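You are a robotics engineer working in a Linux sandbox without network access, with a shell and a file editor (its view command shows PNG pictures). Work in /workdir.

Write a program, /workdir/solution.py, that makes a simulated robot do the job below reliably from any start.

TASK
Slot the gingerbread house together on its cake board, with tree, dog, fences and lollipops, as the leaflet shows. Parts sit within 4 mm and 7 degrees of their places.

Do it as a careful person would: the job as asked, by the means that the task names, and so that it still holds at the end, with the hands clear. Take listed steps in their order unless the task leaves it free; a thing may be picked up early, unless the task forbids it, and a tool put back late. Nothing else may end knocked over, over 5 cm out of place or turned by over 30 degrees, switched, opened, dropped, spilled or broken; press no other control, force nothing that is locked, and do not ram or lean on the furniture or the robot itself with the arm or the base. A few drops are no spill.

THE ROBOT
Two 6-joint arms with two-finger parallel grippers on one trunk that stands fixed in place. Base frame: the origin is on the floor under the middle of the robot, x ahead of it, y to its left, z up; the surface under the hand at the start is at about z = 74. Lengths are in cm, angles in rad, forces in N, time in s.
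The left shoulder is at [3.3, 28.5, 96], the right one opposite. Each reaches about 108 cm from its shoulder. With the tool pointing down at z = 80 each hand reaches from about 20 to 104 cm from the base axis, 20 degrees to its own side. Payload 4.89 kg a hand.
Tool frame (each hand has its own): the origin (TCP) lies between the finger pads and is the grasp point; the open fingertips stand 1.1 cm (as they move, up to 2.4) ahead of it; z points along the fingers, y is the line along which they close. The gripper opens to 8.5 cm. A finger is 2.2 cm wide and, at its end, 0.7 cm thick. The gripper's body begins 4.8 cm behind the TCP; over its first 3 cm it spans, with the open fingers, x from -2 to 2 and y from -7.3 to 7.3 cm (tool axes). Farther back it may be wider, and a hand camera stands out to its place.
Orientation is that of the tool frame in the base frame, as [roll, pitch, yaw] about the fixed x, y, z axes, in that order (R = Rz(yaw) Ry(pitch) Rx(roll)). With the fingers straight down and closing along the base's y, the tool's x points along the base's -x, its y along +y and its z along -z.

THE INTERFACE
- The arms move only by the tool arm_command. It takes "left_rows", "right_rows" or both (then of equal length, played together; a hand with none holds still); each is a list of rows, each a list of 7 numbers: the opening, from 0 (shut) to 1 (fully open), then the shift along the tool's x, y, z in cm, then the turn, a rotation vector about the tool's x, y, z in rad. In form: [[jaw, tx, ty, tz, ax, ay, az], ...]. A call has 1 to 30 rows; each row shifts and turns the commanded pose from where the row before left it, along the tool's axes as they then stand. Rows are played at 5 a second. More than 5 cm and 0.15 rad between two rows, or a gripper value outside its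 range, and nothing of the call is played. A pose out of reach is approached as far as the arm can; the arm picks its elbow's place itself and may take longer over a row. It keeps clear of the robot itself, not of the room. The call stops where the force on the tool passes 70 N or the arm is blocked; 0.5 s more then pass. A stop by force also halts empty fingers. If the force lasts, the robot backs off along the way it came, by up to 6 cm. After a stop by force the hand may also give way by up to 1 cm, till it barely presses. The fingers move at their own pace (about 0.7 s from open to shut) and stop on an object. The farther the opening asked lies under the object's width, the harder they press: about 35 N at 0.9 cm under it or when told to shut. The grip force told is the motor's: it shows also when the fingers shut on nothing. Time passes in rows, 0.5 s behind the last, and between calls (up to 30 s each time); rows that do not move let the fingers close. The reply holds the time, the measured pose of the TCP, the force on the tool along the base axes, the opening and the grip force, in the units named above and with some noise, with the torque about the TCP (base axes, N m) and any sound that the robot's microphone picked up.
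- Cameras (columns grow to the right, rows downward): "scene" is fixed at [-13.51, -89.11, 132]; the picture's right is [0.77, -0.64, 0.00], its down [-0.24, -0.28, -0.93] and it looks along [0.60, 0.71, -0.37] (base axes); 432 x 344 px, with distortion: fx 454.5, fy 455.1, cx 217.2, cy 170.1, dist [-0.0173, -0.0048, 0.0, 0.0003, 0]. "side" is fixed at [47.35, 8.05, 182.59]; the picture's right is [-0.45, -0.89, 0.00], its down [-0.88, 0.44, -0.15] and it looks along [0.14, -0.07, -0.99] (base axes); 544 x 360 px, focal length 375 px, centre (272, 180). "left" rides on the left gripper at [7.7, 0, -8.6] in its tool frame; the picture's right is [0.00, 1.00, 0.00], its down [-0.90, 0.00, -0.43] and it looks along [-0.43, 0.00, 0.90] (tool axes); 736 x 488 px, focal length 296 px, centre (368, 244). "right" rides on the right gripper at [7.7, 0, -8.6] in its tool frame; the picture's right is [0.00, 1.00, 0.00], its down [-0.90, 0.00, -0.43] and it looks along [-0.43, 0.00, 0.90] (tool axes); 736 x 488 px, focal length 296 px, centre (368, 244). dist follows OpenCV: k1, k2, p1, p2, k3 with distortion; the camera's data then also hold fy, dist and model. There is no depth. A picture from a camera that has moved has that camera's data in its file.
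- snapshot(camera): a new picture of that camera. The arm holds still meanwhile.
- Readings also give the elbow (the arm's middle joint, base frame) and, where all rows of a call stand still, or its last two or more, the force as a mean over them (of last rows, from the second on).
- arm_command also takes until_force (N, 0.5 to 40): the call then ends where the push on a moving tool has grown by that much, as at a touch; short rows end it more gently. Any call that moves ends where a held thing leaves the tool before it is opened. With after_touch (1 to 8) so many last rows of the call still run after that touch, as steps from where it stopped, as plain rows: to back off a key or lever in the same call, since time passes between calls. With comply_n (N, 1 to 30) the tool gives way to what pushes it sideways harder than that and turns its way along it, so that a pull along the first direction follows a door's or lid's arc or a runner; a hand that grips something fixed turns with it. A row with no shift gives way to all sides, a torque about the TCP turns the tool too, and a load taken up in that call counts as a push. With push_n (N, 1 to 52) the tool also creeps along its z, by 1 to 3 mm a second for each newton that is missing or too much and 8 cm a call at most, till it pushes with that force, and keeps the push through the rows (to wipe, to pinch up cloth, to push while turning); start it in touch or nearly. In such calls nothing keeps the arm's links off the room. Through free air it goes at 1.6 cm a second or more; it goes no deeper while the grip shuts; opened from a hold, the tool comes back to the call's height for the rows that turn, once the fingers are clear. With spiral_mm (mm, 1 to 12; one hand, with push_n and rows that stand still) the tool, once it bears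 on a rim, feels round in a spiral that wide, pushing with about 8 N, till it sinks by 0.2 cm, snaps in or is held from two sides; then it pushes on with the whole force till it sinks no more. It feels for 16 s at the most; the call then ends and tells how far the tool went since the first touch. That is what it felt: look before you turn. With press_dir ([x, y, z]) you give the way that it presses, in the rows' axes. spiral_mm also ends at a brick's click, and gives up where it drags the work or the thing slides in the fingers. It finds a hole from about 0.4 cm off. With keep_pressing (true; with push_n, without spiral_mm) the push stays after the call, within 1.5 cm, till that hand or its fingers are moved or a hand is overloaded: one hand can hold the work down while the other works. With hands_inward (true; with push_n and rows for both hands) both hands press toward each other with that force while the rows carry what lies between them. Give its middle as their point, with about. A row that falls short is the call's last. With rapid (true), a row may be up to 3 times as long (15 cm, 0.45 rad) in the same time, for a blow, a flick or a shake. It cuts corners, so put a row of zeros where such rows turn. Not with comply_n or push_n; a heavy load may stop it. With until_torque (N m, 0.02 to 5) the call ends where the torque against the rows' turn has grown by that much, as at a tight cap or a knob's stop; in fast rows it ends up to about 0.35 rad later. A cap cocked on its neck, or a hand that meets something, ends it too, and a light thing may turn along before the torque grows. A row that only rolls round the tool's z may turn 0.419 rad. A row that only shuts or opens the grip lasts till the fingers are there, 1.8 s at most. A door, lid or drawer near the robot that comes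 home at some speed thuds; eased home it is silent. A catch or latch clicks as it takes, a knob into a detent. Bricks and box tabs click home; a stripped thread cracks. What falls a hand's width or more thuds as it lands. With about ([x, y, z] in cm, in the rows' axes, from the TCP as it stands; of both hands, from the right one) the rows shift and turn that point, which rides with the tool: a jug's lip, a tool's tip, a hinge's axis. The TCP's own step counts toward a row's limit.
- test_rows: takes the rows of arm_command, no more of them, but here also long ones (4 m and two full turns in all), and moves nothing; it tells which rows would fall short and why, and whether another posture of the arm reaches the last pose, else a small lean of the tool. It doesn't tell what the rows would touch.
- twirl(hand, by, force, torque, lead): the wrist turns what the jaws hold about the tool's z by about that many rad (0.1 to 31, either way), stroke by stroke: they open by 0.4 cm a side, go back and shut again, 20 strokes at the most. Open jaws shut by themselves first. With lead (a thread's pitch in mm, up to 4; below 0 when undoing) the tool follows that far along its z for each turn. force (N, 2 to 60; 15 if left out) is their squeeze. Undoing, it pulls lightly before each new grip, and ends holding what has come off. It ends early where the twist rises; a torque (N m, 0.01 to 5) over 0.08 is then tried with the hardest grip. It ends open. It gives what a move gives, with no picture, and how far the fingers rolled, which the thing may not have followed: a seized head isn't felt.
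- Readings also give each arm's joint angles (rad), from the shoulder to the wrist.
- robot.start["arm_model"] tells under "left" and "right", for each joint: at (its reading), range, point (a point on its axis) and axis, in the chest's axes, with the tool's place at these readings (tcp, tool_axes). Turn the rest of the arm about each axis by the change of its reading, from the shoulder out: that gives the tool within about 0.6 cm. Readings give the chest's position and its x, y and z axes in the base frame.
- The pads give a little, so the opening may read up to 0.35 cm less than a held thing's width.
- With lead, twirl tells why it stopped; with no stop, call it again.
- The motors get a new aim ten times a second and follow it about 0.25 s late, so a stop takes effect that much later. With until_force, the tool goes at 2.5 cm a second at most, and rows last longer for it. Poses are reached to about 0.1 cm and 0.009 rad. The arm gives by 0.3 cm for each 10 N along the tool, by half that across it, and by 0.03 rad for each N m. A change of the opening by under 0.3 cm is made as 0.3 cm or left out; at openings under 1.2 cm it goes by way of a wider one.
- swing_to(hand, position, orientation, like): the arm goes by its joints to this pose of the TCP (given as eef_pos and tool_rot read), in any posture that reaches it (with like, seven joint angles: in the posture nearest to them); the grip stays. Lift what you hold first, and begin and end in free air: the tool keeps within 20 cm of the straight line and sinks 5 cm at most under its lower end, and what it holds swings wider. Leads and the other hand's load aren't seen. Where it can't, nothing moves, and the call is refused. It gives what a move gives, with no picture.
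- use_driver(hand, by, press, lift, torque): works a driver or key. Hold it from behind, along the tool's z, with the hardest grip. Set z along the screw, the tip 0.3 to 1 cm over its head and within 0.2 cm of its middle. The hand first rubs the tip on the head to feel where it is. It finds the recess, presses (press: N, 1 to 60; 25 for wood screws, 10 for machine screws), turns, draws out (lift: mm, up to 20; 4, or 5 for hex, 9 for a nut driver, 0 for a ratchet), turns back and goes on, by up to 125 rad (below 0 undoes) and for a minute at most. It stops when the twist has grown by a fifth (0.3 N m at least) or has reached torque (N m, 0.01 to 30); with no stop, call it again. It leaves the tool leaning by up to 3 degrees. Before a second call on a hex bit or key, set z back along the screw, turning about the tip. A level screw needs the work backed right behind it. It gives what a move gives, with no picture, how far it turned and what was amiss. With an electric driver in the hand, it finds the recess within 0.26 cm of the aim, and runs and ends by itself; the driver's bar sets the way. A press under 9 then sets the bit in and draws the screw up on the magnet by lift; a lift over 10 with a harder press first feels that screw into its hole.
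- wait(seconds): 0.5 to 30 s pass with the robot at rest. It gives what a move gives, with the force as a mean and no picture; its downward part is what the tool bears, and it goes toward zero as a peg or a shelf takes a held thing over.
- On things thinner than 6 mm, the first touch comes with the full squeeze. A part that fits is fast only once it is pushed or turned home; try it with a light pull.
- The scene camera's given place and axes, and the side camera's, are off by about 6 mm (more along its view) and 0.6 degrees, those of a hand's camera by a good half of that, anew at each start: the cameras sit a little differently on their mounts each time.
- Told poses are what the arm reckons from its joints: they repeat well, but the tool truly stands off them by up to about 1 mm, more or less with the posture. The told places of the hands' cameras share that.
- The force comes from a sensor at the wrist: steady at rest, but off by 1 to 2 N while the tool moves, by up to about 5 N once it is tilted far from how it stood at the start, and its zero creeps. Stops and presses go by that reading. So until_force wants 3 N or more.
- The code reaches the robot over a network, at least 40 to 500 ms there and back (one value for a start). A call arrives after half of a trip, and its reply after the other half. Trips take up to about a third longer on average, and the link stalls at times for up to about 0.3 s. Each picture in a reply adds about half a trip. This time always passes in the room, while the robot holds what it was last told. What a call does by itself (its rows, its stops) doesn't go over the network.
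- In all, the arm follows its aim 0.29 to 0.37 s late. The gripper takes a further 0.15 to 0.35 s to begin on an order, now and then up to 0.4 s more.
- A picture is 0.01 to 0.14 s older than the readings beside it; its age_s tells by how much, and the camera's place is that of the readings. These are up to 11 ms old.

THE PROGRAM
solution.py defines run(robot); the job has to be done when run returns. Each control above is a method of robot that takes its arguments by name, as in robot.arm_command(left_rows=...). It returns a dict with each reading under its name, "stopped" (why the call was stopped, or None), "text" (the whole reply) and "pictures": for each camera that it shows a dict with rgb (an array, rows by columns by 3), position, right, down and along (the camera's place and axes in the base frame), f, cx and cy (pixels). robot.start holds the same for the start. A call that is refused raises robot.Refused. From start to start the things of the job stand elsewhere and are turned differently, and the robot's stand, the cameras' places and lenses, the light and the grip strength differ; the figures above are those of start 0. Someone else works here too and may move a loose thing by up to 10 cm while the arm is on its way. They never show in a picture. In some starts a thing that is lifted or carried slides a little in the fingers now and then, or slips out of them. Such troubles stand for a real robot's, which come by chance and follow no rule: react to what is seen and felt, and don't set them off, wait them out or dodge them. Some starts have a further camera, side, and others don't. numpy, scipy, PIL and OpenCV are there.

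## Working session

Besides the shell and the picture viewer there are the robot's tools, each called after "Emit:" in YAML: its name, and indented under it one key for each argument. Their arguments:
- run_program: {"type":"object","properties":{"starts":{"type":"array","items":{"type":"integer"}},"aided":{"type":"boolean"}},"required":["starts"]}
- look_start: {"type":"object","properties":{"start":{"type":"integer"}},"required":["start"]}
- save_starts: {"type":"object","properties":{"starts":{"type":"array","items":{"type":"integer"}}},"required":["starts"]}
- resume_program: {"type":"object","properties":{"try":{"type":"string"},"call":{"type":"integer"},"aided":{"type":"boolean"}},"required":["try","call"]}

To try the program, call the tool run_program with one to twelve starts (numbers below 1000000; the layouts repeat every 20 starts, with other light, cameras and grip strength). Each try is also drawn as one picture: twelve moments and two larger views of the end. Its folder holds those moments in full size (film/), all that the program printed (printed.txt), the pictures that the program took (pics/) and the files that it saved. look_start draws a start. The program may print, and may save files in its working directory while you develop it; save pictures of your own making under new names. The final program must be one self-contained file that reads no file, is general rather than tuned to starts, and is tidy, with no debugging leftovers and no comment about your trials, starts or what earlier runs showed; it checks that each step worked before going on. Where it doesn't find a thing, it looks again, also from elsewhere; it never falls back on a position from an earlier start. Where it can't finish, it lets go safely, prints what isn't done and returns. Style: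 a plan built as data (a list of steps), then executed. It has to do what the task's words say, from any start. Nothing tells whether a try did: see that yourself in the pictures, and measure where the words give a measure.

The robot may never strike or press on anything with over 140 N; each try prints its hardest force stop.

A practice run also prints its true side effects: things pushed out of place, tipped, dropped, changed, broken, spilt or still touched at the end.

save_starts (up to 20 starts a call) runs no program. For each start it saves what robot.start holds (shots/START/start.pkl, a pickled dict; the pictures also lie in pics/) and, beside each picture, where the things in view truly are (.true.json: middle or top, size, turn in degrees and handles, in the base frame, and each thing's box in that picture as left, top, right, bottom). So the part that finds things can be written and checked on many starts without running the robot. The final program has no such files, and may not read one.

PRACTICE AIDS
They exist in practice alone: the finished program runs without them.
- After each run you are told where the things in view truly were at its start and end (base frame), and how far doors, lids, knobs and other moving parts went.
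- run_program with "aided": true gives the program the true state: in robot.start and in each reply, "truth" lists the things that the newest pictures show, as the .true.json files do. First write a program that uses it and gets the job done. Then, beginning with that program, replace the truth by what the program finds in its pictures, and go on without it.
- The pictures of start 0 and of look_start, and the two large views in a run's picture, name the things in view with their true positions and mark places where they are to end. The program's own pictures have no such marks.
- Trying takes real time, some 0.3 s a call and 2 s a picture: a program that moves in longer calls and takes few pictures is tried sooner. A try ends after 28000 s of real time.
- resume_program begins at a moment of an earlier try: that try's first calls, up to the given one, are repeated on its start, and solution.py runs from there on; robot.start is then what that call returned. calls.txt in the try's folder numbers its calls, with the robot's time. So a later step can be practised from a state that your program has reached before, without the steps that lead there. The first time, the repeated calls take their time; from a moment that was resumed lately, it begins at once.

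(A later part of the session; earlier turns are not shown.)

```bash
cd /workdir && cat src/d_motion.py
```

```text
# ----------------------------------------------------------------- motion

HANDS = ("left", "right")
DOWN = pose(np.diag([-1.0, 1.0, -1.0]))
DETOURS = 400


class Trouble(Exception):
    """A step didn't work out."""


def other(hand):
    return HANDS[hand == "left"]


def from_reading(position, angles):
    roll, pitch, yaw = angles
    return shift(position) @ turn(yaw * Z) @ turn(pitch * Y) @ turn(roll * X)


class Arm:
    """The kinematics of one arm, elbow up.

    A posture is: pan, the upper arm's lean, the elbow's bend, the lean of the
    wrist's link, the tool's angle to the shoulder's axis, and the tool's roll.
    """

    def __init__(self, model, chest):
        base, shoulder, _, elbow, wrist, knuckle, flange = np.array(model["point"]) + chest
        tool_z = np.array(model["axis"][6]) * np.sign(np.array(model["axis"][6]) @ (model["tcp"] + chest - flange))
        side = unit(np.array(model["axis"][1]))
        self.base = base
        self.upper_offset, self.fore_offset, self.wrist_offset = (np.array([shoulder, elbow, knuckle]) - base) @ side
        self.upper = np.linalg.norm(np.cross(elbow - shoulder, side))
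        self.fore = np.linalg.norm(np.cross(wrist - elbow, side))
        self.link = np.linalg.norm(np.cross(flange - knuckle, tool_z))
        self.hand = (model["tcp"] + chest - knuckle) @ tool_z
        self.ranges = np.array(model["range"])

    def posture(self, tool, strict=True):
        """The posture for a tool pose; None where that is out of reach or too near a limit."""
        tool_z = tool[:3, 2]
        centre = tool[:3, 3] - self.hand * tool_z - self.base
        pan = np.arctan2(centre[1], centre[0]) - np.arcsin(np.clip(self.wrist_offset / np.hypot(*centre[:2]), -1, 1))
        out, side = np.array([np.cos(pan), np.sin(pan), 0]), np.array([-np.sin(pan), np.cos(pan), 0])
        link_axis = unit(np.cross(tool_z, side))
        radial, height = (centre - self.link * link_axis) @ out, centre[2] - self.link * link_axis[2]
        cosine = (radial ** 2 + height ** 2 - self.upper ** 2 - self.fore ** 2) / (2 * self.upper * self.fore)
        bend = np.arccos(np.clip(cosine, -1, 1))
        lean = np.arctan2(radial, height) - np.arctan2(self.fore * np.sin(bend), self.upper + self.fore * np.cos(bend))
        roll = np.arctan2(np.cross(link_axis, -tool[:3, 0]) @ tool_z, -link_axis @ tool[:3, 0])
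        result = np.array([pan, lean, bend, np.arctan2(link_axis @ out, link_axis[2]), np.arccos(tool_z @ side), roll])
        return result if not strict or self.allows(result) else None

    def allows(self, posture):
        _, lean, bend, link_lean, tool_angle, roll = posture
        wrist = lean + bend + np.pi / 2 - link_lean
        return (0.3 < bend < self.ranges[3][1] - 0.25 and self.ranges[1][0] + 0.2 < lean < self.ranges[1][1] - 0.2
                and 0.1 < wrist < 3.4 and np.sin(tool_angle) > 0.4 and abs(roll) < self.ranges[6][1] - 0.1)

    def strain(self, *tools):
        """How awkward the worst of these tool poses is for the arm; infinite if one is out of reach."""
        postures = [self.posture(tool) for tool in tools]
        if any(posture is None for posture in postures):
            return np.inf
        return max(3 * max(0.6 - bend, 0) + 3 * max(0.75 - np.sin(tool_angle), 0) + 0.1 * abs(roll)
                   + max(abs(roll) - 2.4, 0) for _, _, bend, _, tool_angle, roll in postures)

    def detours(self, first, last, passable, tries):
        """Grows random branches from both ends of a move and yields ways that join them."""
        random, trees = np.random.default_rng(0), ([[first]], [[last]])
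        for side in itertools.islice(itertools.cycle((0, 1)), tries):
            branch = trees[side][random.integers(len(trees[side]))]
            posture = branch[-1] + random.normal(size=6) * (0.12, 0.15, 0.2, 0.15, 0.15, 0.3)
            if self.allows(posture) and passable(branch[-1], posture):
                trees[side].append(branch + [posture])
                for far in (trees[1 - side][0], trees[1 - side][-1]):
                    if passable(posture, far[-1]):
                        yield (branch + [posture] + far[::-1])[::1 - 2 * side]

    def _chain(self, posture):
        pan, lean, bend, link_lean, tool_angle, _ = posture
        out, side = np.array([np.cos(pan), np.sin(pan), 0]), np.array([-np.sin(pan), np.cos(pan), 0])
        upper, fore, link_axis = (np.sin(a) * out + np.cos(a) * Z for a in (lean, lean + bend, link_lean))
        elbow = self.base + self.upper * upper
        tool_z = np.cos(tool_angle) * side + np.sin(tool_angle) * np.cross(side, link_axis)
        return side, elbow, elbow + self.fore * fore, link_axis, tool_z

    def tool(self, posture):
        side, _, wrist, link_axis, tool_z = self._chain(posture)
        position = wrist + self.wrist_offset * side + self.link * link_axis + self.hand * tool_z
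        return axes(np.cross(link_axis, tool_z), tool_z, position) @ turn(posture[5] * Z)

    def balls(self, posture):
        """Balls that cover the arm up to the gripper, as rows of centre and radius."""
        side, elbow, wrist, link_axis, tool_z = self._chain(posture)
        knuckle = wrist + self.wrist_offset * side
        centre = knuckle + self.link * link_axis
        inward = np.sign(self.wrist_offset) * side
        rods = [(self.base + self.upper_offset * side, elbow + self.upper_offset * side, 7.0, 6),
                (elbow + self.fore_offset * side, wrist + self.fore_offset * side, 5.2, 9),
                (wrist - 2 * inward, knuckle, 4.8, 4), (knuckle - 2 * link_axis, centre, 4.8, 4),
                (centre - 2 * tool_z, centre + 9 * tool_z, 4.6, 4)]
        return np.vstack([np.c_[np.linspace(a, b, count), np.full(count, radius)] for a, b, radius, count in rods])


class Rig:
    """The robot and what it knows of the things around it."""

    def __init__(self, robot):
        self.robot = robot
        self.reading = robot.start
        chest = np.array(robot.start["chest position"])
        self.arms = {hand: Arm(robot.start["arm_model"][hand], chest) for hand in HANDS}
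        self.aim = {hand: self.tool(hand) for hand in HANDS}
        self.order = {hand: min(self.opening(hand), FULL_OPENING) for hand in HANDS}
        self.nominal = {hand: inverse(self.tool(hand)) @ self._camera(robot.start["pictures"][hand]) for hand in HANDS}
        self.mounts = {hand: Mount(self.nominal[hand]) for hand in HANDS}
        self.bodies = []
        self.floor = TABLE

    # readings

    def tool(self, hand):
        return from_reading(self.reading[f"{hand}_eef_pos"], self.reading[f"{hand}_tool_rot"])

    def opening(self, hand):
        return self.reading[f"{hand}_grip_width"]

    def force(self, hand):
        return np.array(self.reading[f"{hand}_contact_force"])

    def where(self, body):
        return body.pose if body.hand is None else self.tool(body.hand) @ body.pose

    def held(self, hand):
        return [body for body in self.bodies if body.hand == hand]

    @staticmethod
    def _camera(picture):
        return axes(picture["down"], picture["along"], picture["position"])

    def view(self, hand, picture=None):
        picture = picture or self.robot.snapshot(camera=hand)["pictures"][hand]
        return self.view_from(hand, self._camera(picture) @ inverse(self.nominal[hand]), self.opening(hand), picture)

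    def view_from(self, hand, tool, opening, picture=None):
        """The view from this tool pose; without a picture it serves to tell what would be in sight."""
        tools = {other(hand): self.tool(other(hand)), hand: tool}
        openings = {other(hand): self.opening(other(hand)), hand: opening}
        openings = {name: width + 0.2 * bool(self.held(name)) for name, width in openings.items()}
        return View(hand, picture or self.robot.start["pictures"][hand], tools, openings, self.mounts[hand])

    # commands

    def play(self, hand, poses, opening=None, rest=0, **options):
        """Leads the tool through the poses.  Returns False if the robot stopped on the way."""
        if opening is not None:
            self.order[hand] = float(np.clip(opening, 0, FULL_OPENING))
        jaw, rows, last = self.order[hand] / FULL_OPENING, [], self.aim[hand]
        for target in poses:
            distance, angle = gap(last, target)
            count = int(max(distance / 4.5, angle / 0.14)) + 1
            for goal in [between(last, target, (k + 1) / count) for k in range(count)]:
                rows.append([jaw, *map(float, to_step(inverse(last) @ goal))])
                last = goal
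        rows += [[jaw, 0, 0, 0, 0, 0, 0]] * rest
        for first in range(0, len(rows), 30):
            self.reading = self.robot.arm_command(**{f"{hand}_rows": rows[first:first + 30]}, **options)
            if self.reading["stopped"]:
                break
        distance, angle = gap(last, self.tool(hand))
        arrived = not self.reading["stopped"] and distance < 0.6 and angle < 0.05
        self.aim[hand] = last if arrived and "push_n" not in options and "comply_n" not in options else self.tool(hand)
        return arrived

    def line(self, hand, goal, step=3.0, **options):
        """Moves the tool straight to a pose, by so many cm a row."""
        start = self.aim[hand]
        count = int(gap(start, goal)[0] / step) + 1
        return self.play(hand, [between(start, goal, (k + 1) / count) for k in range(count)], **options)

    def set_opening(self, hand, opening):
        self.play(hand, [], opening, rest=5)
        return self.opening(hand)

    def home_in(self, hand, start, goal, points):
        """Goes from start to goal, again with a correction while points that ride with the tool miss their line."""
        along = unit(goal[:3, 3] - start[:3, 3])
        for _ in range(3):
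            self.line(hand, start, 1.5)
            if not self.line(hand, goal, 0.3, rest=3, until_force=6):
                return False
            miss = carry(self.tool(hand), points) - carry(goal, points)
            if np.linalg.norm(np.cross(miss, along), axis=1).max() < 0.05:
                break
            self.aim[hand] = self.tool(hand)
        return True

    # clearances

    def hand_room(self, tool, opening, load=(), ignore=(), within=2.0):
        """The least gap between the things at rest and a gripper at this pose with its load."""
        movers = [(gripper(opening), tool)] + [(solid, tool @ offset) for solid, offset in load]
        room = min(within, min(carry(place, solid.skin)[:, 2].min() for solid, place in movers) - self.floor)
        for body in self.bodies:
            if body.hand is None and body not in ignore:
                for solid, place in movers:
                    room = min(room, clearance(solid, place, body.solid, body.pose, max(room, 0.01)))
        return room

    def _balls(self, hand, posture, load):
        """Balls that cover an arm's links, and balls that cover its gripper and its load."""
        tool = self.arms[hand].tool(posture)
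        fingers = np.array([[0, 0, -11, 4.6], [0, 3.5, -6, 3.2], [0, -3.5, -6, 3.2], [0, 3, -0.5, 2.8],
                            [0, -3, -0.5, 2.8], [8.4, 0, -10.2, 3.3]])
        extra = [np.r_[carry(tool @ offset, solid.middle), solid.radius] for solid, offset in load]
        return self.arms[hand].balls(posture), np.vstack([np.c_[carry(tool, fingers[:, :3]), fingers[:, 3]], *extra])

    def load(self, hand):
        return [(body.solid, body.pose) for body in self.held(hand)]

    def arm_room(self, hand, posture):
        """The least gap between the arm's links and the things at rest."""
        balls = self.arms[hand].balls(posture)[6:]
        room = (balls[:, 2] - balls[:, 3]).min() - self.floor
        for body in self.bodies:
            local = carry(inverse(body.pose), balls[:, :3])
            if body.hand is None and np.linalg.norm(local - body.solid.middle, axis=1).min() < body.solid.radius + 9:
                room = min(room, (body.solid.distance(local, 9) - balls[:, 3]).min())
        return room

    def links_room(self, hand, posture, opposite):
        """The least gaps between the two arms: where a link is concerned, and roughly between the hands."""
        def room(a, b):
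            return (np.linalg.norm(a[:, None, :3] - b[:, :3], axis=2) - a[:, 3:] - b[:, 3]).min()

        links, end = self._balls(hand, posture, self.load(hand))
        far_links, far_end = self._balls(other(hand), opposite, self.load(other(hand)))
        return min(room(links, far_links), room(links, far_end), room(end, far_links)), room(end, far_end)

    def arms_room(self, hand, posture, opening):
        """The least gap between this arm and the other one as it stands, with their loads."""
        name = other(hand)
        links, hands = self.links_room(hand, posture, self.arms[name].posture(self.tool(name), False))
        if hands < 3:
            tool = self.arms[hand].tool(posture)
            mine = [(gripper(opening), np.eye(4))] + self.load(hand)
            theirs = [(gripper(self.opening(name)), np.eye(4))] + self.load(name)
            hands = min(clearance(a, tool @ a_pose, b, self.tool(name) @ b_pose)
                        for a, a_pose in mine for b, b_pose in theirs)
        return min(links, hands)

    def is_clear(self, hand, posture, room, opening):
        return (self.arms_room(hand, posture, opening) > room and self.arm_room(hand, posture) > 1.0
                and self.hand_room(self.arms[hand].tool(posture), opening, self.load(hand), within=room + 0.1) > room)

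    # paths

    def _stretch(self, hand, first, last, pace):
        arm = self.arms[hand]
        distance, _ = gap(arm.tool(first), arm.tool(last))
        change = np.abs(last - first)
        count = int(max(distance / pace, np.linalg.norm([change[0] + change[5], change[3], change[4]]) / 0.12)) + 1
        return [first + (last - first) * (k + 1) / count for k in range(count)]

    def route(self, hand, goal, opening, tries=0):
        """Tool poses that lead to the goal clear of everything, or None; so many random detours may be tried."""
        arm, start = self.arms[hand], self.aim[hand]
        first, last = arm.posture(start, False), arm.posture(goal)
        if last is None:
            return None

        def through(stops):
            return [p for a, b in zip(stops, stops[1:]) if np.abs(a - b).max() > 1e-3 for p in self._stretch(hand, a, b, 3.0)]

        def passable(*stops):
            postures = through(stops)
            for k in sorted(range(len(postures)), key=lambda k: (k % 4, k)):
                point = arm.tool(postures[k])[:3, 3]
                from_end = min(np.linalg.norm(point - end[:3, 3]) for end in (start, goal))
                if point[0] < 25 or not self.is_clear(hand, postures[k], min(2.0, 0.25 * from_end - 0.3), opening):
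                    return False
            return True

        def raised(tool, height):
            for back in (0, 4, 10, 18):
                toward = unit((arm.base - tool[:3, 3]) * (1, 1, 0))
                posture = arm.posture(shift(max(height - tool[2, 3], 0) * Z + back * toward) @ tool)
                if posture is not None:
                    return posture

        low, home = min(start[2, 3], goal[2, 3]), arm.posture(self.home(hand))
        plans = [[first, last]]
        plans += [[first, raised(start, low + rise), raised(goal, low + rise), last] for rise in (3, 6, 10, 15, 21, 28)]
        plans += [[first, raised(start, height), home, raised(goal, height), last] for height in (low + 6, 104, 112)]
        for stops in itertools.chain(plans, arm.detours(first, last, passable, tries)):
            if all(stop is not None for stop in stops) and passable(*stops):
                return [arm.tool(posture) for posture in through(stops)[:-1]] + [goal]
        return None

    def home(self, hand):
        return shift(44, 40 if hand == "left" else -40, 104) @ DOWN

    def travel(self, hand, goal, opening=None, rest=4):
        """Takes the hand to a pose through free air; the other arm, if it is empty, makes way where it has to."""
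        if max(np.divide(gap(self.aim[hand], self.tool(hand)), (0.15, 0.01))) > 1:
            self.aim[hand] = self.tool(hand)
        name, widest = other(hand), max(self.opening(hand), opening or 0)
        posture = self.arms[hand].posture(goal)
        if posture is None:
            raise Trouble(f"the {hand} hand can't reach where it has to go")
        path = self.route(hand, goal, widest) if self.held(name) or self.arms_room(hand, posture, widest) > 2 else None
        if path is None:
            if not self.held(name):
                self.park(name)
            path = self.route(hand, goal, widest, DETOURS)
        if path is None:
            raise Trouble(f"the {hand} hand finds no clear way")
        if not self.play(hand, path, opening, rest):
            raise Trouble(f"the {hand} hand didn't get there: {self.reading['stopped'] or 'it fell short'}")

    def park(self, hand):
        path = self.route(hand, self.home(hand), self.opening(hand), DETOURS)
        return bool(path) and self.play(hand, path)

    def make_way(self, hand, tools, opening):
        """Parks the other arm if this one would come too near it at one of the tool poses."""
        postures = [self.arms[hand].posture(tool, False) for tool in tools]
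        if min(self.arms_room(hand, posture, opening) for posture in postures) < 2 and not self.park(other(hand)):
            raise Trouble(f"the {other(hand)} arm can't make way")

    @contextlib.contextmanager
    def keeping_high(self):
        """Keeps the hands above anything that may stand on the table unseen."""
        for hand in HANDS:
            if self.tool(hand)[2, 3] < 100:
                self.park(hand)
        self.floor = TABLE + 16
        try:
            yield
        finally:
            self.floor = TABLE

    def viewpoint(self, hand, target, distance, azimuth, dip, roll=0.0):
        """The tool pose whose camera looks at the target toward this azimuth, dipping so far under the level."""
        along = np.array([np.cos(azimuth) * np.cos(dip), np.sin(azimuth) * np.cos(dip), -np.sin(dip)])
        right = np.array([-np.sin(azimuth), np.cos(azimuth), 0])
        camera = axes(np.cross(along, right), along, target - distance * along) @ turn(roll * Z) @ turn(-0.15 * X)
        return camera @ inverse(self.nominal[hand])
```

```bash
cd /workdir && cat src/e_kit.py src/f_scene.py
```

```text
# ---------------------------------------------------- the parts and grips

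HALF_TURN = turn(np.pi * Z)
BACK = shift(0, 0, -4.5)


@dataclass(eq=False)
class Grip:
    """A way to hold a part: the tool's pose in the part's frame and the width between the pads."""
    tool: np.ndarray
    width: float
    cost: float
    flat: bool
    firm: bool

    @property
    def opening(self):
        return min(self.width + 1.2, FULL_OPENING)

    def play(self):
        """The doubt of the held part's pose: it can slide along the pads and turn between them."""
        rocking = 0.01 if self.flat else 0.1
        return doubt((0.4, 0.04, 0.4, rocking, 0.12, rocking), self.tool @ shift(0, 0, 1.3))


def leaning(tilts):
    """Each tilt to either side, with the hand camera on either side."""
    return itertools.product(sorted({*tilts, *np.negative(tilts)}), (np.eye(4), HALF_TURN))


def pad_grips(centre, approach, cost, tilts=(0, 12, 25, 38), closing=Y, width=THICK, flat=True):
    """Grips with the ends of the pads round this centre."""
    return [Grip(axes(closing, approach, centre) @ turn(tilt * DEG * Y) @ shift(0, 0, 1.05 - fingertip(width)) @ flip,
                 width, cost + (tilt / 30) ** 2, flat, True) for tilt, flip in leaning(tilts)]


def tip_grips(deepest, approach, closing, width, cost, tilts=(0, 15, 30), firm=False, easy_tilt=25):
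    """Grips with the fingertips on a low thing; however they lean, they go no deeper than this point."""
    grips = []
    for tilt, flip in leaning(tilts):
        inset = 0.5 - abs(tilt) / 200
        grips.append(Grip(axes(closing, approach, deepest) @ shift(0, 0, -inset * np.sin(abs(tilt) * DEG))
                          @ turn(tilt * DEG * Y) @ shift((1.1 - inset) * np.sign(tilt), 0, -fingertip(width)) @ flip,
                          width, cost + (tilt / easy_tilt) ** 2, False, firm))
    return grips


def edge_grips(x, z, angle, width, cost=0.0):
    """Grips across two edges of a plate that lies on either face."""
    closing = np.cos(angle * DEG) * X + np.sin(angle * DEG) * Z
    return [grip for side in (1, -1)
            for grip in tip_grips((x, side * 0.22, z), side * Y, closing, width, 1.5 + cost, (0, 15))]


def plate_grips(*spots):
    """Grips from the top at the first spot (x, z), and at a cost at the others and their mirror images."""
    (x, z), *others = spots
    return pad_grips((x, 0, z), -Z, 0) + [grip for x, z in others for side in (1, -1)
                                           for grip in pad_grips((side * x, 0, z), -Z, 0.7)]


def side_grips(x, z):
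    return [grip for side in (1, -1) for grip in pad_grips((side * x, 0, z), -side * X, 2.5, (0, 25))]


def heading(angle):
    return np.cos(angle * DEG) * X + np.sin(angle * DEG) * Y


@dataclass(eq=False)
class Kind:
    """A shape of part: its grips, the turns that leave it the same and the axis that is up when it lies."""
    solid: Solid
    grips: list
    alike: tuple = (np.eye(4), HALF_TURN)
    lying: tuple = (Y, -Y)
    twists: tuple = (np.eye(4),)


GABLE_KIND = Kind(GABLE, plate_grips((0, 10.95), (2.0, 9.6)) + side_grips(5.6, 3.5)
                  + edge_grips(4.22, 11.55, -35, 1.2) + edge_grips(-4.22, 11.55, 35, 1.2))
WALL_KIND = Kind(WALL, plate_grips((0, 5.55), (1.8, 5.55), (3.8, 5.6)) + side_grips(4.4, 5.0)
                 + edge_grips(0, 3.5, 90, 7.0) + edge_grips(2.1, 3.5, 90, 7.0, 0.5) + edge_grips(-2.1, 3.5, 90, 7.0, 0.5))
FORKED_KIND = Kind(FORKED_HALF, plate_grips((0, 5.45), (1.2, 4.0)) + side_grips(1.7, 2.6) + edge_grips(0, 1.2, 0, 6.4))
POINTED_KIND = Kind(POINTED_HALF, plate_grips((0, 8.2), (1.8, 4.0)) + side_grips(1.9, 2.0) + edge_grips(0, 0.4, 0, 6.4))
DOG_KIND = Kind(DOG, plate_grips((-0.3, 3.5), (1.3, 3.6)) + side_grips(1.5, 3.4) + edge_grips(0, 0.9, 0, 5.6)
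                + edge_grips(0.45, 2.2, 90, 4.4, 0.5), alike=(np.eye(4),))
FENCE_KIND = Kind(FENCE, plate_grips((0, 2.95), (1.6, 3.0)) + side_grips(1.7, 2.8) + edge_grips(0, 1.4, 0, 5.6)
                  + edge_grips(0, 2.25, 90, 4.5, 0.5))
ROOF_KIND = Kind(ROOF, [grip for angle in range(0, 180, 30) for grip in tip_grips(
    (0, 0, THICK + 0.2), -Z, heading(90 + angle), 2.0, 0.6 * np.sin(angle * DEG), (0, 15, 30, 45), True)]
    + [grip for x, y in ((3.2, 0), (-3.2, 0), (0, 5.6), (0, -5.6))
       for grip in pad_grips((x, y, THICK / 2), -unit(np.array([x, y, 0])), 4.0, (0, 30), Z)], lying=(Z,))
STICK_KIND = Kind(STICK, [grip for y in (0, 2, -2, 3.8, -3.8) for angle in range(0, 360, 30)
                          for down in [turn(angle * DEG * Y)[:3, 2]]
                          for grip in tip_grips(y * Y + 0.42 * down, down, np.cross(Y, down), 1.4, abs(y) / 4, firm=True)],
                  alike=tuple(flip @ turn(angle * DEG * Y) for flip in (np.eye(4), HALF_TURN)
                              for angle in range(0, 360, 30)), lying=())


def lollipop_kind(tone):
    head, grips = LOLLIPOP_HEAD * Z, []
    for angle in (0, 20, -20, 40, -40):
        across, _, up = turn(angle * DEG * Y)[:3, :3].T
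        grips += pad_grips(head + 0.2 * up, -up, abs(angle) / 40, (0, 20, 40), across, 3.0, False)
        for side in (Y, -Y):
            grips += tip_grips(head + 0.37 * side, side, across, 3.0, abs(angle) / 40, (0, 25, 36, 45, 54), True, 60)
    for z, angle in itertools.product((2.9, 1.6), range(0, 360, 30)):
        grips += tip_grips(z * Z + 0.36 * heading(angle), heading(angle), heading(angle + 90), 0.6, (2.9 - z) / 3)
    return Kind(lollipop(tone), grips, twists=tuple(turn(angle * DEG * Z) for angle in (0, 30, -30, 90)))


@dataclass(eq=False)
class Part(Body):
    """A part of the kit: packed in a rack or loose at first, then in a grip, at last in its seat on the board."""
    kind: Kind = None
    rack: Body = None
    slot: np.ndarray = None
    grip: Grip = None
    step: "Step" = None


def new_kit():
    """The two racks and all the parts, as the kit comes packed."""
    house, garden = Body(HOUSE_RACK, None, "house rack"), Body(GARDEN_RACK, None, "garden rack")
    contents = [("door gable", GABLE_KIND, house, 0, 2.5), ("window gable", GABLE_KIND, house, 0, 7.5),
                ("wall", WALL_KIND, house, 0, -2.5), ("wall", WALL_KIND, house, 0, -7.5),
                ("forked tree half", FORKED_KIND, garden, -3.9, 4), ("pointed tree half", POINTED_KIND, garden, 3.9, 4),
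                ("dog", DOG_KIND, garden, 0, 0), ("fence", FENCE_KIND, garden, -3.9, -4),
                ("fence", FENCE_KIND, garden, 3.9, -4)]
    loose = [("roof panel", ROOF_KIND), ("roof panel", ROOF_KIND), ("peppermint stick", STICK_KIND),
             ("red lollipop", lollipop_kind("red")), ("yellow lollipop", lollipop_kind("yellow"))]
    return [garden, house], (
        [Part(kind.solid, None, name, None, kind, rack, shift(x, y, -RACK_DEPTH)) for name, kind, rack, x, y in contents]
        + [Part(kind.solid, None, name, None, kind) for name, kind in loose])


# --------------------------------------------------------- finding things

OVERVIEWS = [((98, 16), 56, 48), ((88, 26), 44, 70), ((68, 24), 44, 82), ((52, 26), 42, 88)]
SECOND_OVERVIEWS = [((92, 38), 48, 58), ((80, 4), 46, 62), ((66, 42), 40, 75), ((56, 8), 40, 80)]
SURROUNDINGS = Solid([Prism([circle(0, 0, 12)], 0, 0.1, "table"), Prism([circle(0, 0, 22, 4)], 0, 0.1)], 4)
ARM_PLAY = doubt((0.07, 0.07, 0.07, 0.001, 0.001, 0.001))
GOOD_SHARE = 0.55


class Scene:
    """Finds the things on the table and keeps their poses up to date."""

    def __init__(self, rig):
        self.rig = rig
        self.board, self.leaflet = Body(BOARD, None, "cake board"), Body(LEAFLET, None, "leaflet")
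        self.racks, self.parts = new_kit()
        self.table = None

    def knows(self, body):
        return body in self.rig.bodies

    def note(self, body):
        self.rig.bodies += [] if self.knows(body) else [body]

    def forget(self, body):
        self.rig.bodies = [known for known in self.rig.bodies if known is not body]

    def inland(self, point):
        """How far a point is from the table's edge, seen from above."""
        return cv2.pointPolygonTest(self.table, (float(point[0]), float(point[1])), True)

    def riders(self, body):
        """The parts that stand in a rack or on the board."""
        return [part for part in self.parts if part.rack is body or (body is self.board and part.step)]

    def put(self, body, place, before=None):
        """Gives a body a new pose; its riders go along."""
        before = body.pose if before is None else before
        for part in self.riders(body):
            part.pose = place @ (part.slot if part.pose is None else inverse(before) @ part.pose)
        body.pose = place

    # taking pictures

    def overview(self, stations):
        """Pictures of the whole table from high up, the hands mirroring each other."""
        rig, views = self.rig, []
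        for ((x, y), distance, dip), (hand, side) in itertools.product(stations, zip(HANDS, (1, -1))):
            with contextlib.suppress(Trouble):
                if not rig.held(hand):
                    target = np.array([x, side * y, TABLE])
                    rig.travel(hand, rig.viewpoint(hand, target, distance, 0, dip * DEG), FULL_OPENING)
                    views.append(rig.view(hand))
        return views

    def look_at(self, body, hands=HANDS, earlier=(), also=None):
        """A picture of a body from where much of it shows and the earlier ones weren't taken; None if there is none."""
        rig, place = self.rig, self.rig.where(body)
        prism = body.solid.shown[0]
        middle = carry(place, body.solid.middle)
        target = middle if also is None else (middle + also) / 2
        options = []
        for hand, farther, angle, dip, roll in itertools.product([hand for hand in hands if not rig.held(hand)],
                                                                 (0, 6, 14), range(0, 360, 24), (30, 50, 70), (0, np.pi)):
            distance = 17 + 0.45 * body.solid.radius + farther
            tool = rig.viewpoint(hand, target, distance, angle * DEG, dip * DEG, roll)
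            along = unit(target - carry(tool, rig.nominal[hand][:3, 3]))
            novelty = np.prod([min(1, 0.05 + np.linalg.norm(unit(target - view.camera[:3, 3]) - along)) for view in earlier])
            worth = novelty * np.sqrt(prism.seen_area(along @ place[:3, :3])) / distance / (1 + rig.arms[hand].strain(tool))
            if worth > 0 and tool[2, 3] > rig.floor + 3:
                options.append((worth, hand, tool))
        points, ranked = carry(place, body.solid.skin[::len(body.solid.skin) // 40 + 1]), []
        for worth, hand, tool in sorted(options, key=lambda option: -option[0]):
            if len(ranked) >= 5 and worth < sorted(option[0] for option in ranked)[-2]:
                break
            if rig.is_clear(hand, rig.arms[hand].posture(tool), 2.0, FULL_OPENING):
                view = rig.view_from(hand, tool, FULL_OPENING)
                run, _ = view.cast(points - view.camera[:3, 3], [b for b in rig.bodies if b is not body] + view.grippers())
                ranked.append((worth * np.mean((run > 0.97) & view.framed(view.project(points))) ** 2, hand, tool))
        for _, hand, tool in sorted(ranked, key=lambda option: -option[0])[:5]:
            path = rig.route(hand, tool, FULL_OPENING)
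            if path and rig.play(hand, path, FULL_OPENING, rest=4):
                return rig.view(hand)
        return None

    def looks_at(self, body, count, hands=HANDS, also=None):
        views = []
        for _ in range(count):
            views += filter(None, [self.look_at(body, hands, views, also)])
        return views

    # fitting

    def adjust(self, views, body, size, reaches=(6, 3, 2)):
        """Fits a body at rest that may be off by about this many cm, and returns the match."""
        before, angle = body.pose, min(size / body.solid.radius * 1.5, 0.3)
        sizes = (size, size, size, angle, angle, angle) if isinstance(body, Part) else (size, size, 0.05, 0.002, 0.002, angle)
        match = fit(views, {body: body.level_doubt(*sizes)}, self.rig.bodies, reaches, {view: ARM_PLAY for view in views})
        self.put(body, body.pose, before)
        return match[body]

    def lay_flat(self, views, part, match):
        """Takes a part to lie flat on what is under it if the views bear that out as well as its fitted pose."""
        fitted = part.pose
        ups = [up for up in part.kind.lying if up @ fitted[2, :3] > 0.75]
        if part.kind is STICK_KIND and abs(fitted[2, 1]) < 0.15:
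            ups = [unit(fitted[2, :3] * (1, 0, 1))]
        for up, floor in itertools.product(ups, TABLE + np.array([0, RACK_TOP, BOARD_TOP])):
            tipped = fitted[:3, :3] @ up
            flat = about(part.middle, unit(np.cross(tipped, Z)) * np.arccos(min(tipped[2], 1))) @ fitted
            drop = floor - carry(flat, part.solid.outline)[:, 2].min()
            if abs(drop) < 0.5:
                part.pose = shift(drop * Z) @ flat
                weights = {part: part.level_doubt(0.3, 0.3, 0.02, 0.002, 0.002, 0.1)}
                found = fit(views, weights, self.rig.bodies, (4, 2), {view: ARM_PLAY for view in views})[part]
                if found.share > match.share - 0.07:
                    return found
                part.pose = fitted
        return match

    def choose(self, views, body, guesses, size):
        """Fits the body from each guess and keeps the best; tells whether that is good enough."""
        results, before = [], body.pose
        for guess in guesses:
            self.put(body, guess)
            for view in views:
                view.error = np.eye(4)
            match = self.adjust(views, body, size, (10, 6, 3, 2) if size > 0.5 else (6, 3, 2))
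            if isinstance(body, Part):
                match = self.lay_flat(views, body, match)
            results.append((match.found * match.share * (match.share > GOOD_SHARE), body.pose))
        worth, best = max(results, key=lambda result: result[0], default=(0, None))
        if worth > 12:
            self.put(body, best)
            self.note(body)
        elif before is not None:
            self.put(body, before)
        return worth > 12

    def candidates(self, views, solid, level):
        clues = [Clues(view, self.rig.bodies, {prism.tone for prism in solid.shown}) for view in views]
        return search(clues, solid, self.table, level) if views else []

    def find_part(self, views, part):
        """Looks for a part in its slot of the rack, then anywhere."""
        self.forget(part)
        if self.knows(part.rack):
            slots = [part.rack.pose @ part.slot @ flip for flip in (np.eye(4), HALF_TURN)[:3 - len(part.kind.alike)]]
            if self.choose(views, part, slots, 0.4):
                return True
        found = self.choose(views, part, self.candidates(views, part.solid, False), 0.6)
        part.rack = None if found else part.rack
        return found

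    def find_holder(self, views, body):
        """Searches the views for a rack or the board, with what stands in it."""
        riders = self.riders(body)
        for thing in [body] + riders:
            self.forget(thing)
        places = [part.slot if body is not self.board else part.step.seat for part in riders]
        loads = [prism.moved(place[:3, 3]) for part, place in zip(riders, places) if place[0, 0] > 0.99
                 for prism in part.solid.shown]
        guesses = self.candidates(views, Solid(body.solid.prisms + loads, 2), True)[:3]
        if body is self.board:
            guesses = [guess @ flip for guess in guesses[:2] for flip in (np.eye(4), HALF_TURN)]
        self.rig.bodies += riders
        if guesses and (body is not self.board and self.choose(views, body, guesses[:1], 1.0)
                        or self.choose(views, body, guesses, 1.0)):
            return True
        for part in riders:
            self.forget(part)
        return False

    def tell_gables_apart(self, views):
        """The door gable has a red sweet under its peak where the window gable has none."""
        def redness(gable):
            spots = np.array([(x, side * THICK / 2, 9.6 + z) for side in (1, -1) for x in (-0.2, 0.2) for z in (-0.2, 0.2)])
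            seen = []
            for view in views:
                points = carry(gable.pose, spots)
                run, _ = view.cast(points - view.camera[:3, 3], self.rig.bodies + view.grippers())
                pixels = view.project(points)
                seen += list(likeness(sample(view.shade, pixels[None]), "red")[0, (run > 0.99) & view.framed(pixels)])
            return np.mean(seen) if seen else np.nan

        door, window = ([part for part in self.parts if part.name == name][0] for name in ("door gable", "window gable"))
        if self.knows(door) and self.knows(window) and redness(window) > redness(door) + 0.2:
            door.name, window.name = window.name, door.name

    # the first survey

    def survey(self):
        """Finds the table, the board and the leaflet, measures how the cameras sit, then finds the rest."""
        rig = self.rig
        views = [rig.view(hand, rig.robot.start["pictures"][hand]) for hand in HANDS]
        for hand in HANDS:
            rig.line(hand, shift(max(106 - rig.aim[hand][2, 3], 0) * Z) @ rig.aim[hand])
        with rig.keeping_high():
            for stations in (OVERVIEWS, SECOND_OVERVIEWS):
                views += self.overview(stations)
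                if self.find_board(views):
                    break
            else:
                raise Trouble("the cake board wasn't found")
            for place in self.candidates(views, SHEET, True)[:1]:
                self.leaflet.pose = place
                self.note(self.leaflet)
            self.calibrate(views)
        for rack in self.racks:
            self.find_holder(views, rack)
        for part in self.parts:
            self.find_part(views, part)
        self.tell_gables_apart(views)

    def find_board(self, views):
        """Fits the board together with the cameras' places, which are only roughly known so far."""
        mounts, results = self.rig.mounts, []
        for hand in HANDS:
            mounts[hand].balance([view.rgb for view in views if view.hand == hand])
        self.table = table_outline(views)
        for guess in self.candidates(views, BOARD, True)[:2] if self.table is not None else ():
            for flip in (np.eye(4), HALF_TURN):
                self.board.pose = guess @ flip
                match = self.fit_cameras(views, (16, 12, 8, 4, 2))
                results.append((match.share, self.board.pose, [mounts[hand].pose for hand in HANDS]))
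                for hand in HANDS:
                    mounts[hand].pose = self.rig.nominal[hand]
        best = max(results, key=lambda result: result[0], default=[0])
        if best[0] > GOOD_SHARE:
            _, self.board.pose, (mounts["left"].pose, mounts["right"].pose) = best
            self.note(self.board)
        return self.knows(self.board)

    def fit_cameras(self, views, reaches, loose_views=None):
        mounts = {mount: doubt((0.4, 0.4, 0.4, 0.008, 0.008, 0.008)) for mount in self.rig.mounts.values()}
        weights = {self.board: doubt((1, 1, 0.03, 0.001, 0.001, 0.05))}
        return fit(views, weights, [], reaches, loose_views, mounts)[self.board]

    def calibrate(self, views):
        """Adds views of the board from all round and fits the cameras' places to them."""
        for hand in HANDS:
            self.rig.park(other(hand))
            views += self.looks_at(self.board, 5, [hand])
        self.fit_cameras(views, (8, 4, 2))
        for mount in self.rig.mounts.values():
            mount.margin = 0.15
        self.fit_cameras(views, (3, 2), {view: doubt((0.04, 0.04, 0.04, 0.0005, 0.0005, 0.0005)) for view in views})

    # keeping track

    def hunt(self, body):
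        """Searches for a thing that isn't where it was: round that place first, then over the whole table."""
        rig, views = self.rig, []
        near = None if body.pose is None else Body(SURROUNDINGS, shift(*body.middle[:2], TABLE + 3))
        with rig.keeping_high():
            for stations in (None, OVERVIEWS, SECOND_OVERVIEWS)[near is None:]:
                views += self.overview(stations) if stations else self.looks_at(near, 4)
                for holder in [self.board] + self.racks:
                    if holder is body or not self.knows(holder) or self.has_moved(views, holder):
                        self.find_holder(views, holder)
                if self.find_part(views, body) if isinstance(body, Part) else self.knows(body):
                    return
        raise Trouble(f"the {body.name} wasn't found")

    def has_moved(self, views, body, by=0.4):
        """Whether the views show that a body at rest isn't where it was; its noted pose stays."""
        before = body.pose
        match = self.adjust(views, body, 0.3)
        moved = np.linalg.norm(carry(before, body.solid.middle) - body.middle) > by
        self.put(body, before)
        return match.expected >= 20 and (moved or match.share < 0.4)

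    def locate(self, part):
        """Measures the pose of a part at rest from close by."""
        for _ in range(3):
            if self.knows(part):
                views = self.looks_at(part, 2)
                if self.knows(part.rack) and not self.has_moved(views, part.rack):
                    self.adjust(views, part.rack, 0.2)
                guesses = [part.pose @ twist for twist in part.kind.twists]
                if self.choose(views, part, guesses, 0.5):
                    return
            self.hunt(part)
        raise Trouble(f"the {part.name} can't be made out")

    def gauge(self, views, part, board=False):
        """Measures how a part sits in the fingers and, if asked, where the board is from that hand."""
        loose = {view: ARM_PLAY / 4 for view in views if view.hand != part.hand}
        if board and self.has_moved(views, self.board, 0.8):
            raise Moved(self.board)
        before, results = part.pose, []
        for slip in SLIPS:
            part.pose = slip @ before
            match = fit(views, {part: part.grip.play()}, self.rig.bodies, (10, 6, 3, 2))[part]
            results.append((match.found * match.share, match.share, part.pose))
            if match.share > 0.75:
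                break
        _, share, part.pose = max(results, key=lambda result: result[0])
        if share < 0.45:
            part.pose = before
            raise Trouble(f"the {part.name} can't be made out in the fingers")
        if board:
            before = self.board.pose
            free = {part: part.grip.play(), self.board: doubt((0.2, 0.2, 0.1, 0.001, 0.001, 0.02))}
            fit(views, free, self.rig.bodies, (6, 3, 2), loose)
            self.put(self.board, self.board.pose, before)
        part.grip = replace(part.grip, tool=inverse(part.pose))


SLIPS = [shift(x, 0, z) @ about(1.3 * Z, angle * DEG * Y) for angle in (0, 12, -12, 26, -26)
         for x, z in ((0, 0), (0, 0.8), (0.8, 0), (-0.8, 0))]


class Moved(Trouble):
    """A thing isn't where it was."""

    def __init__(self, body):
        super().__init__(f"the {body.name} isn't where it was")
        self.body = body
```

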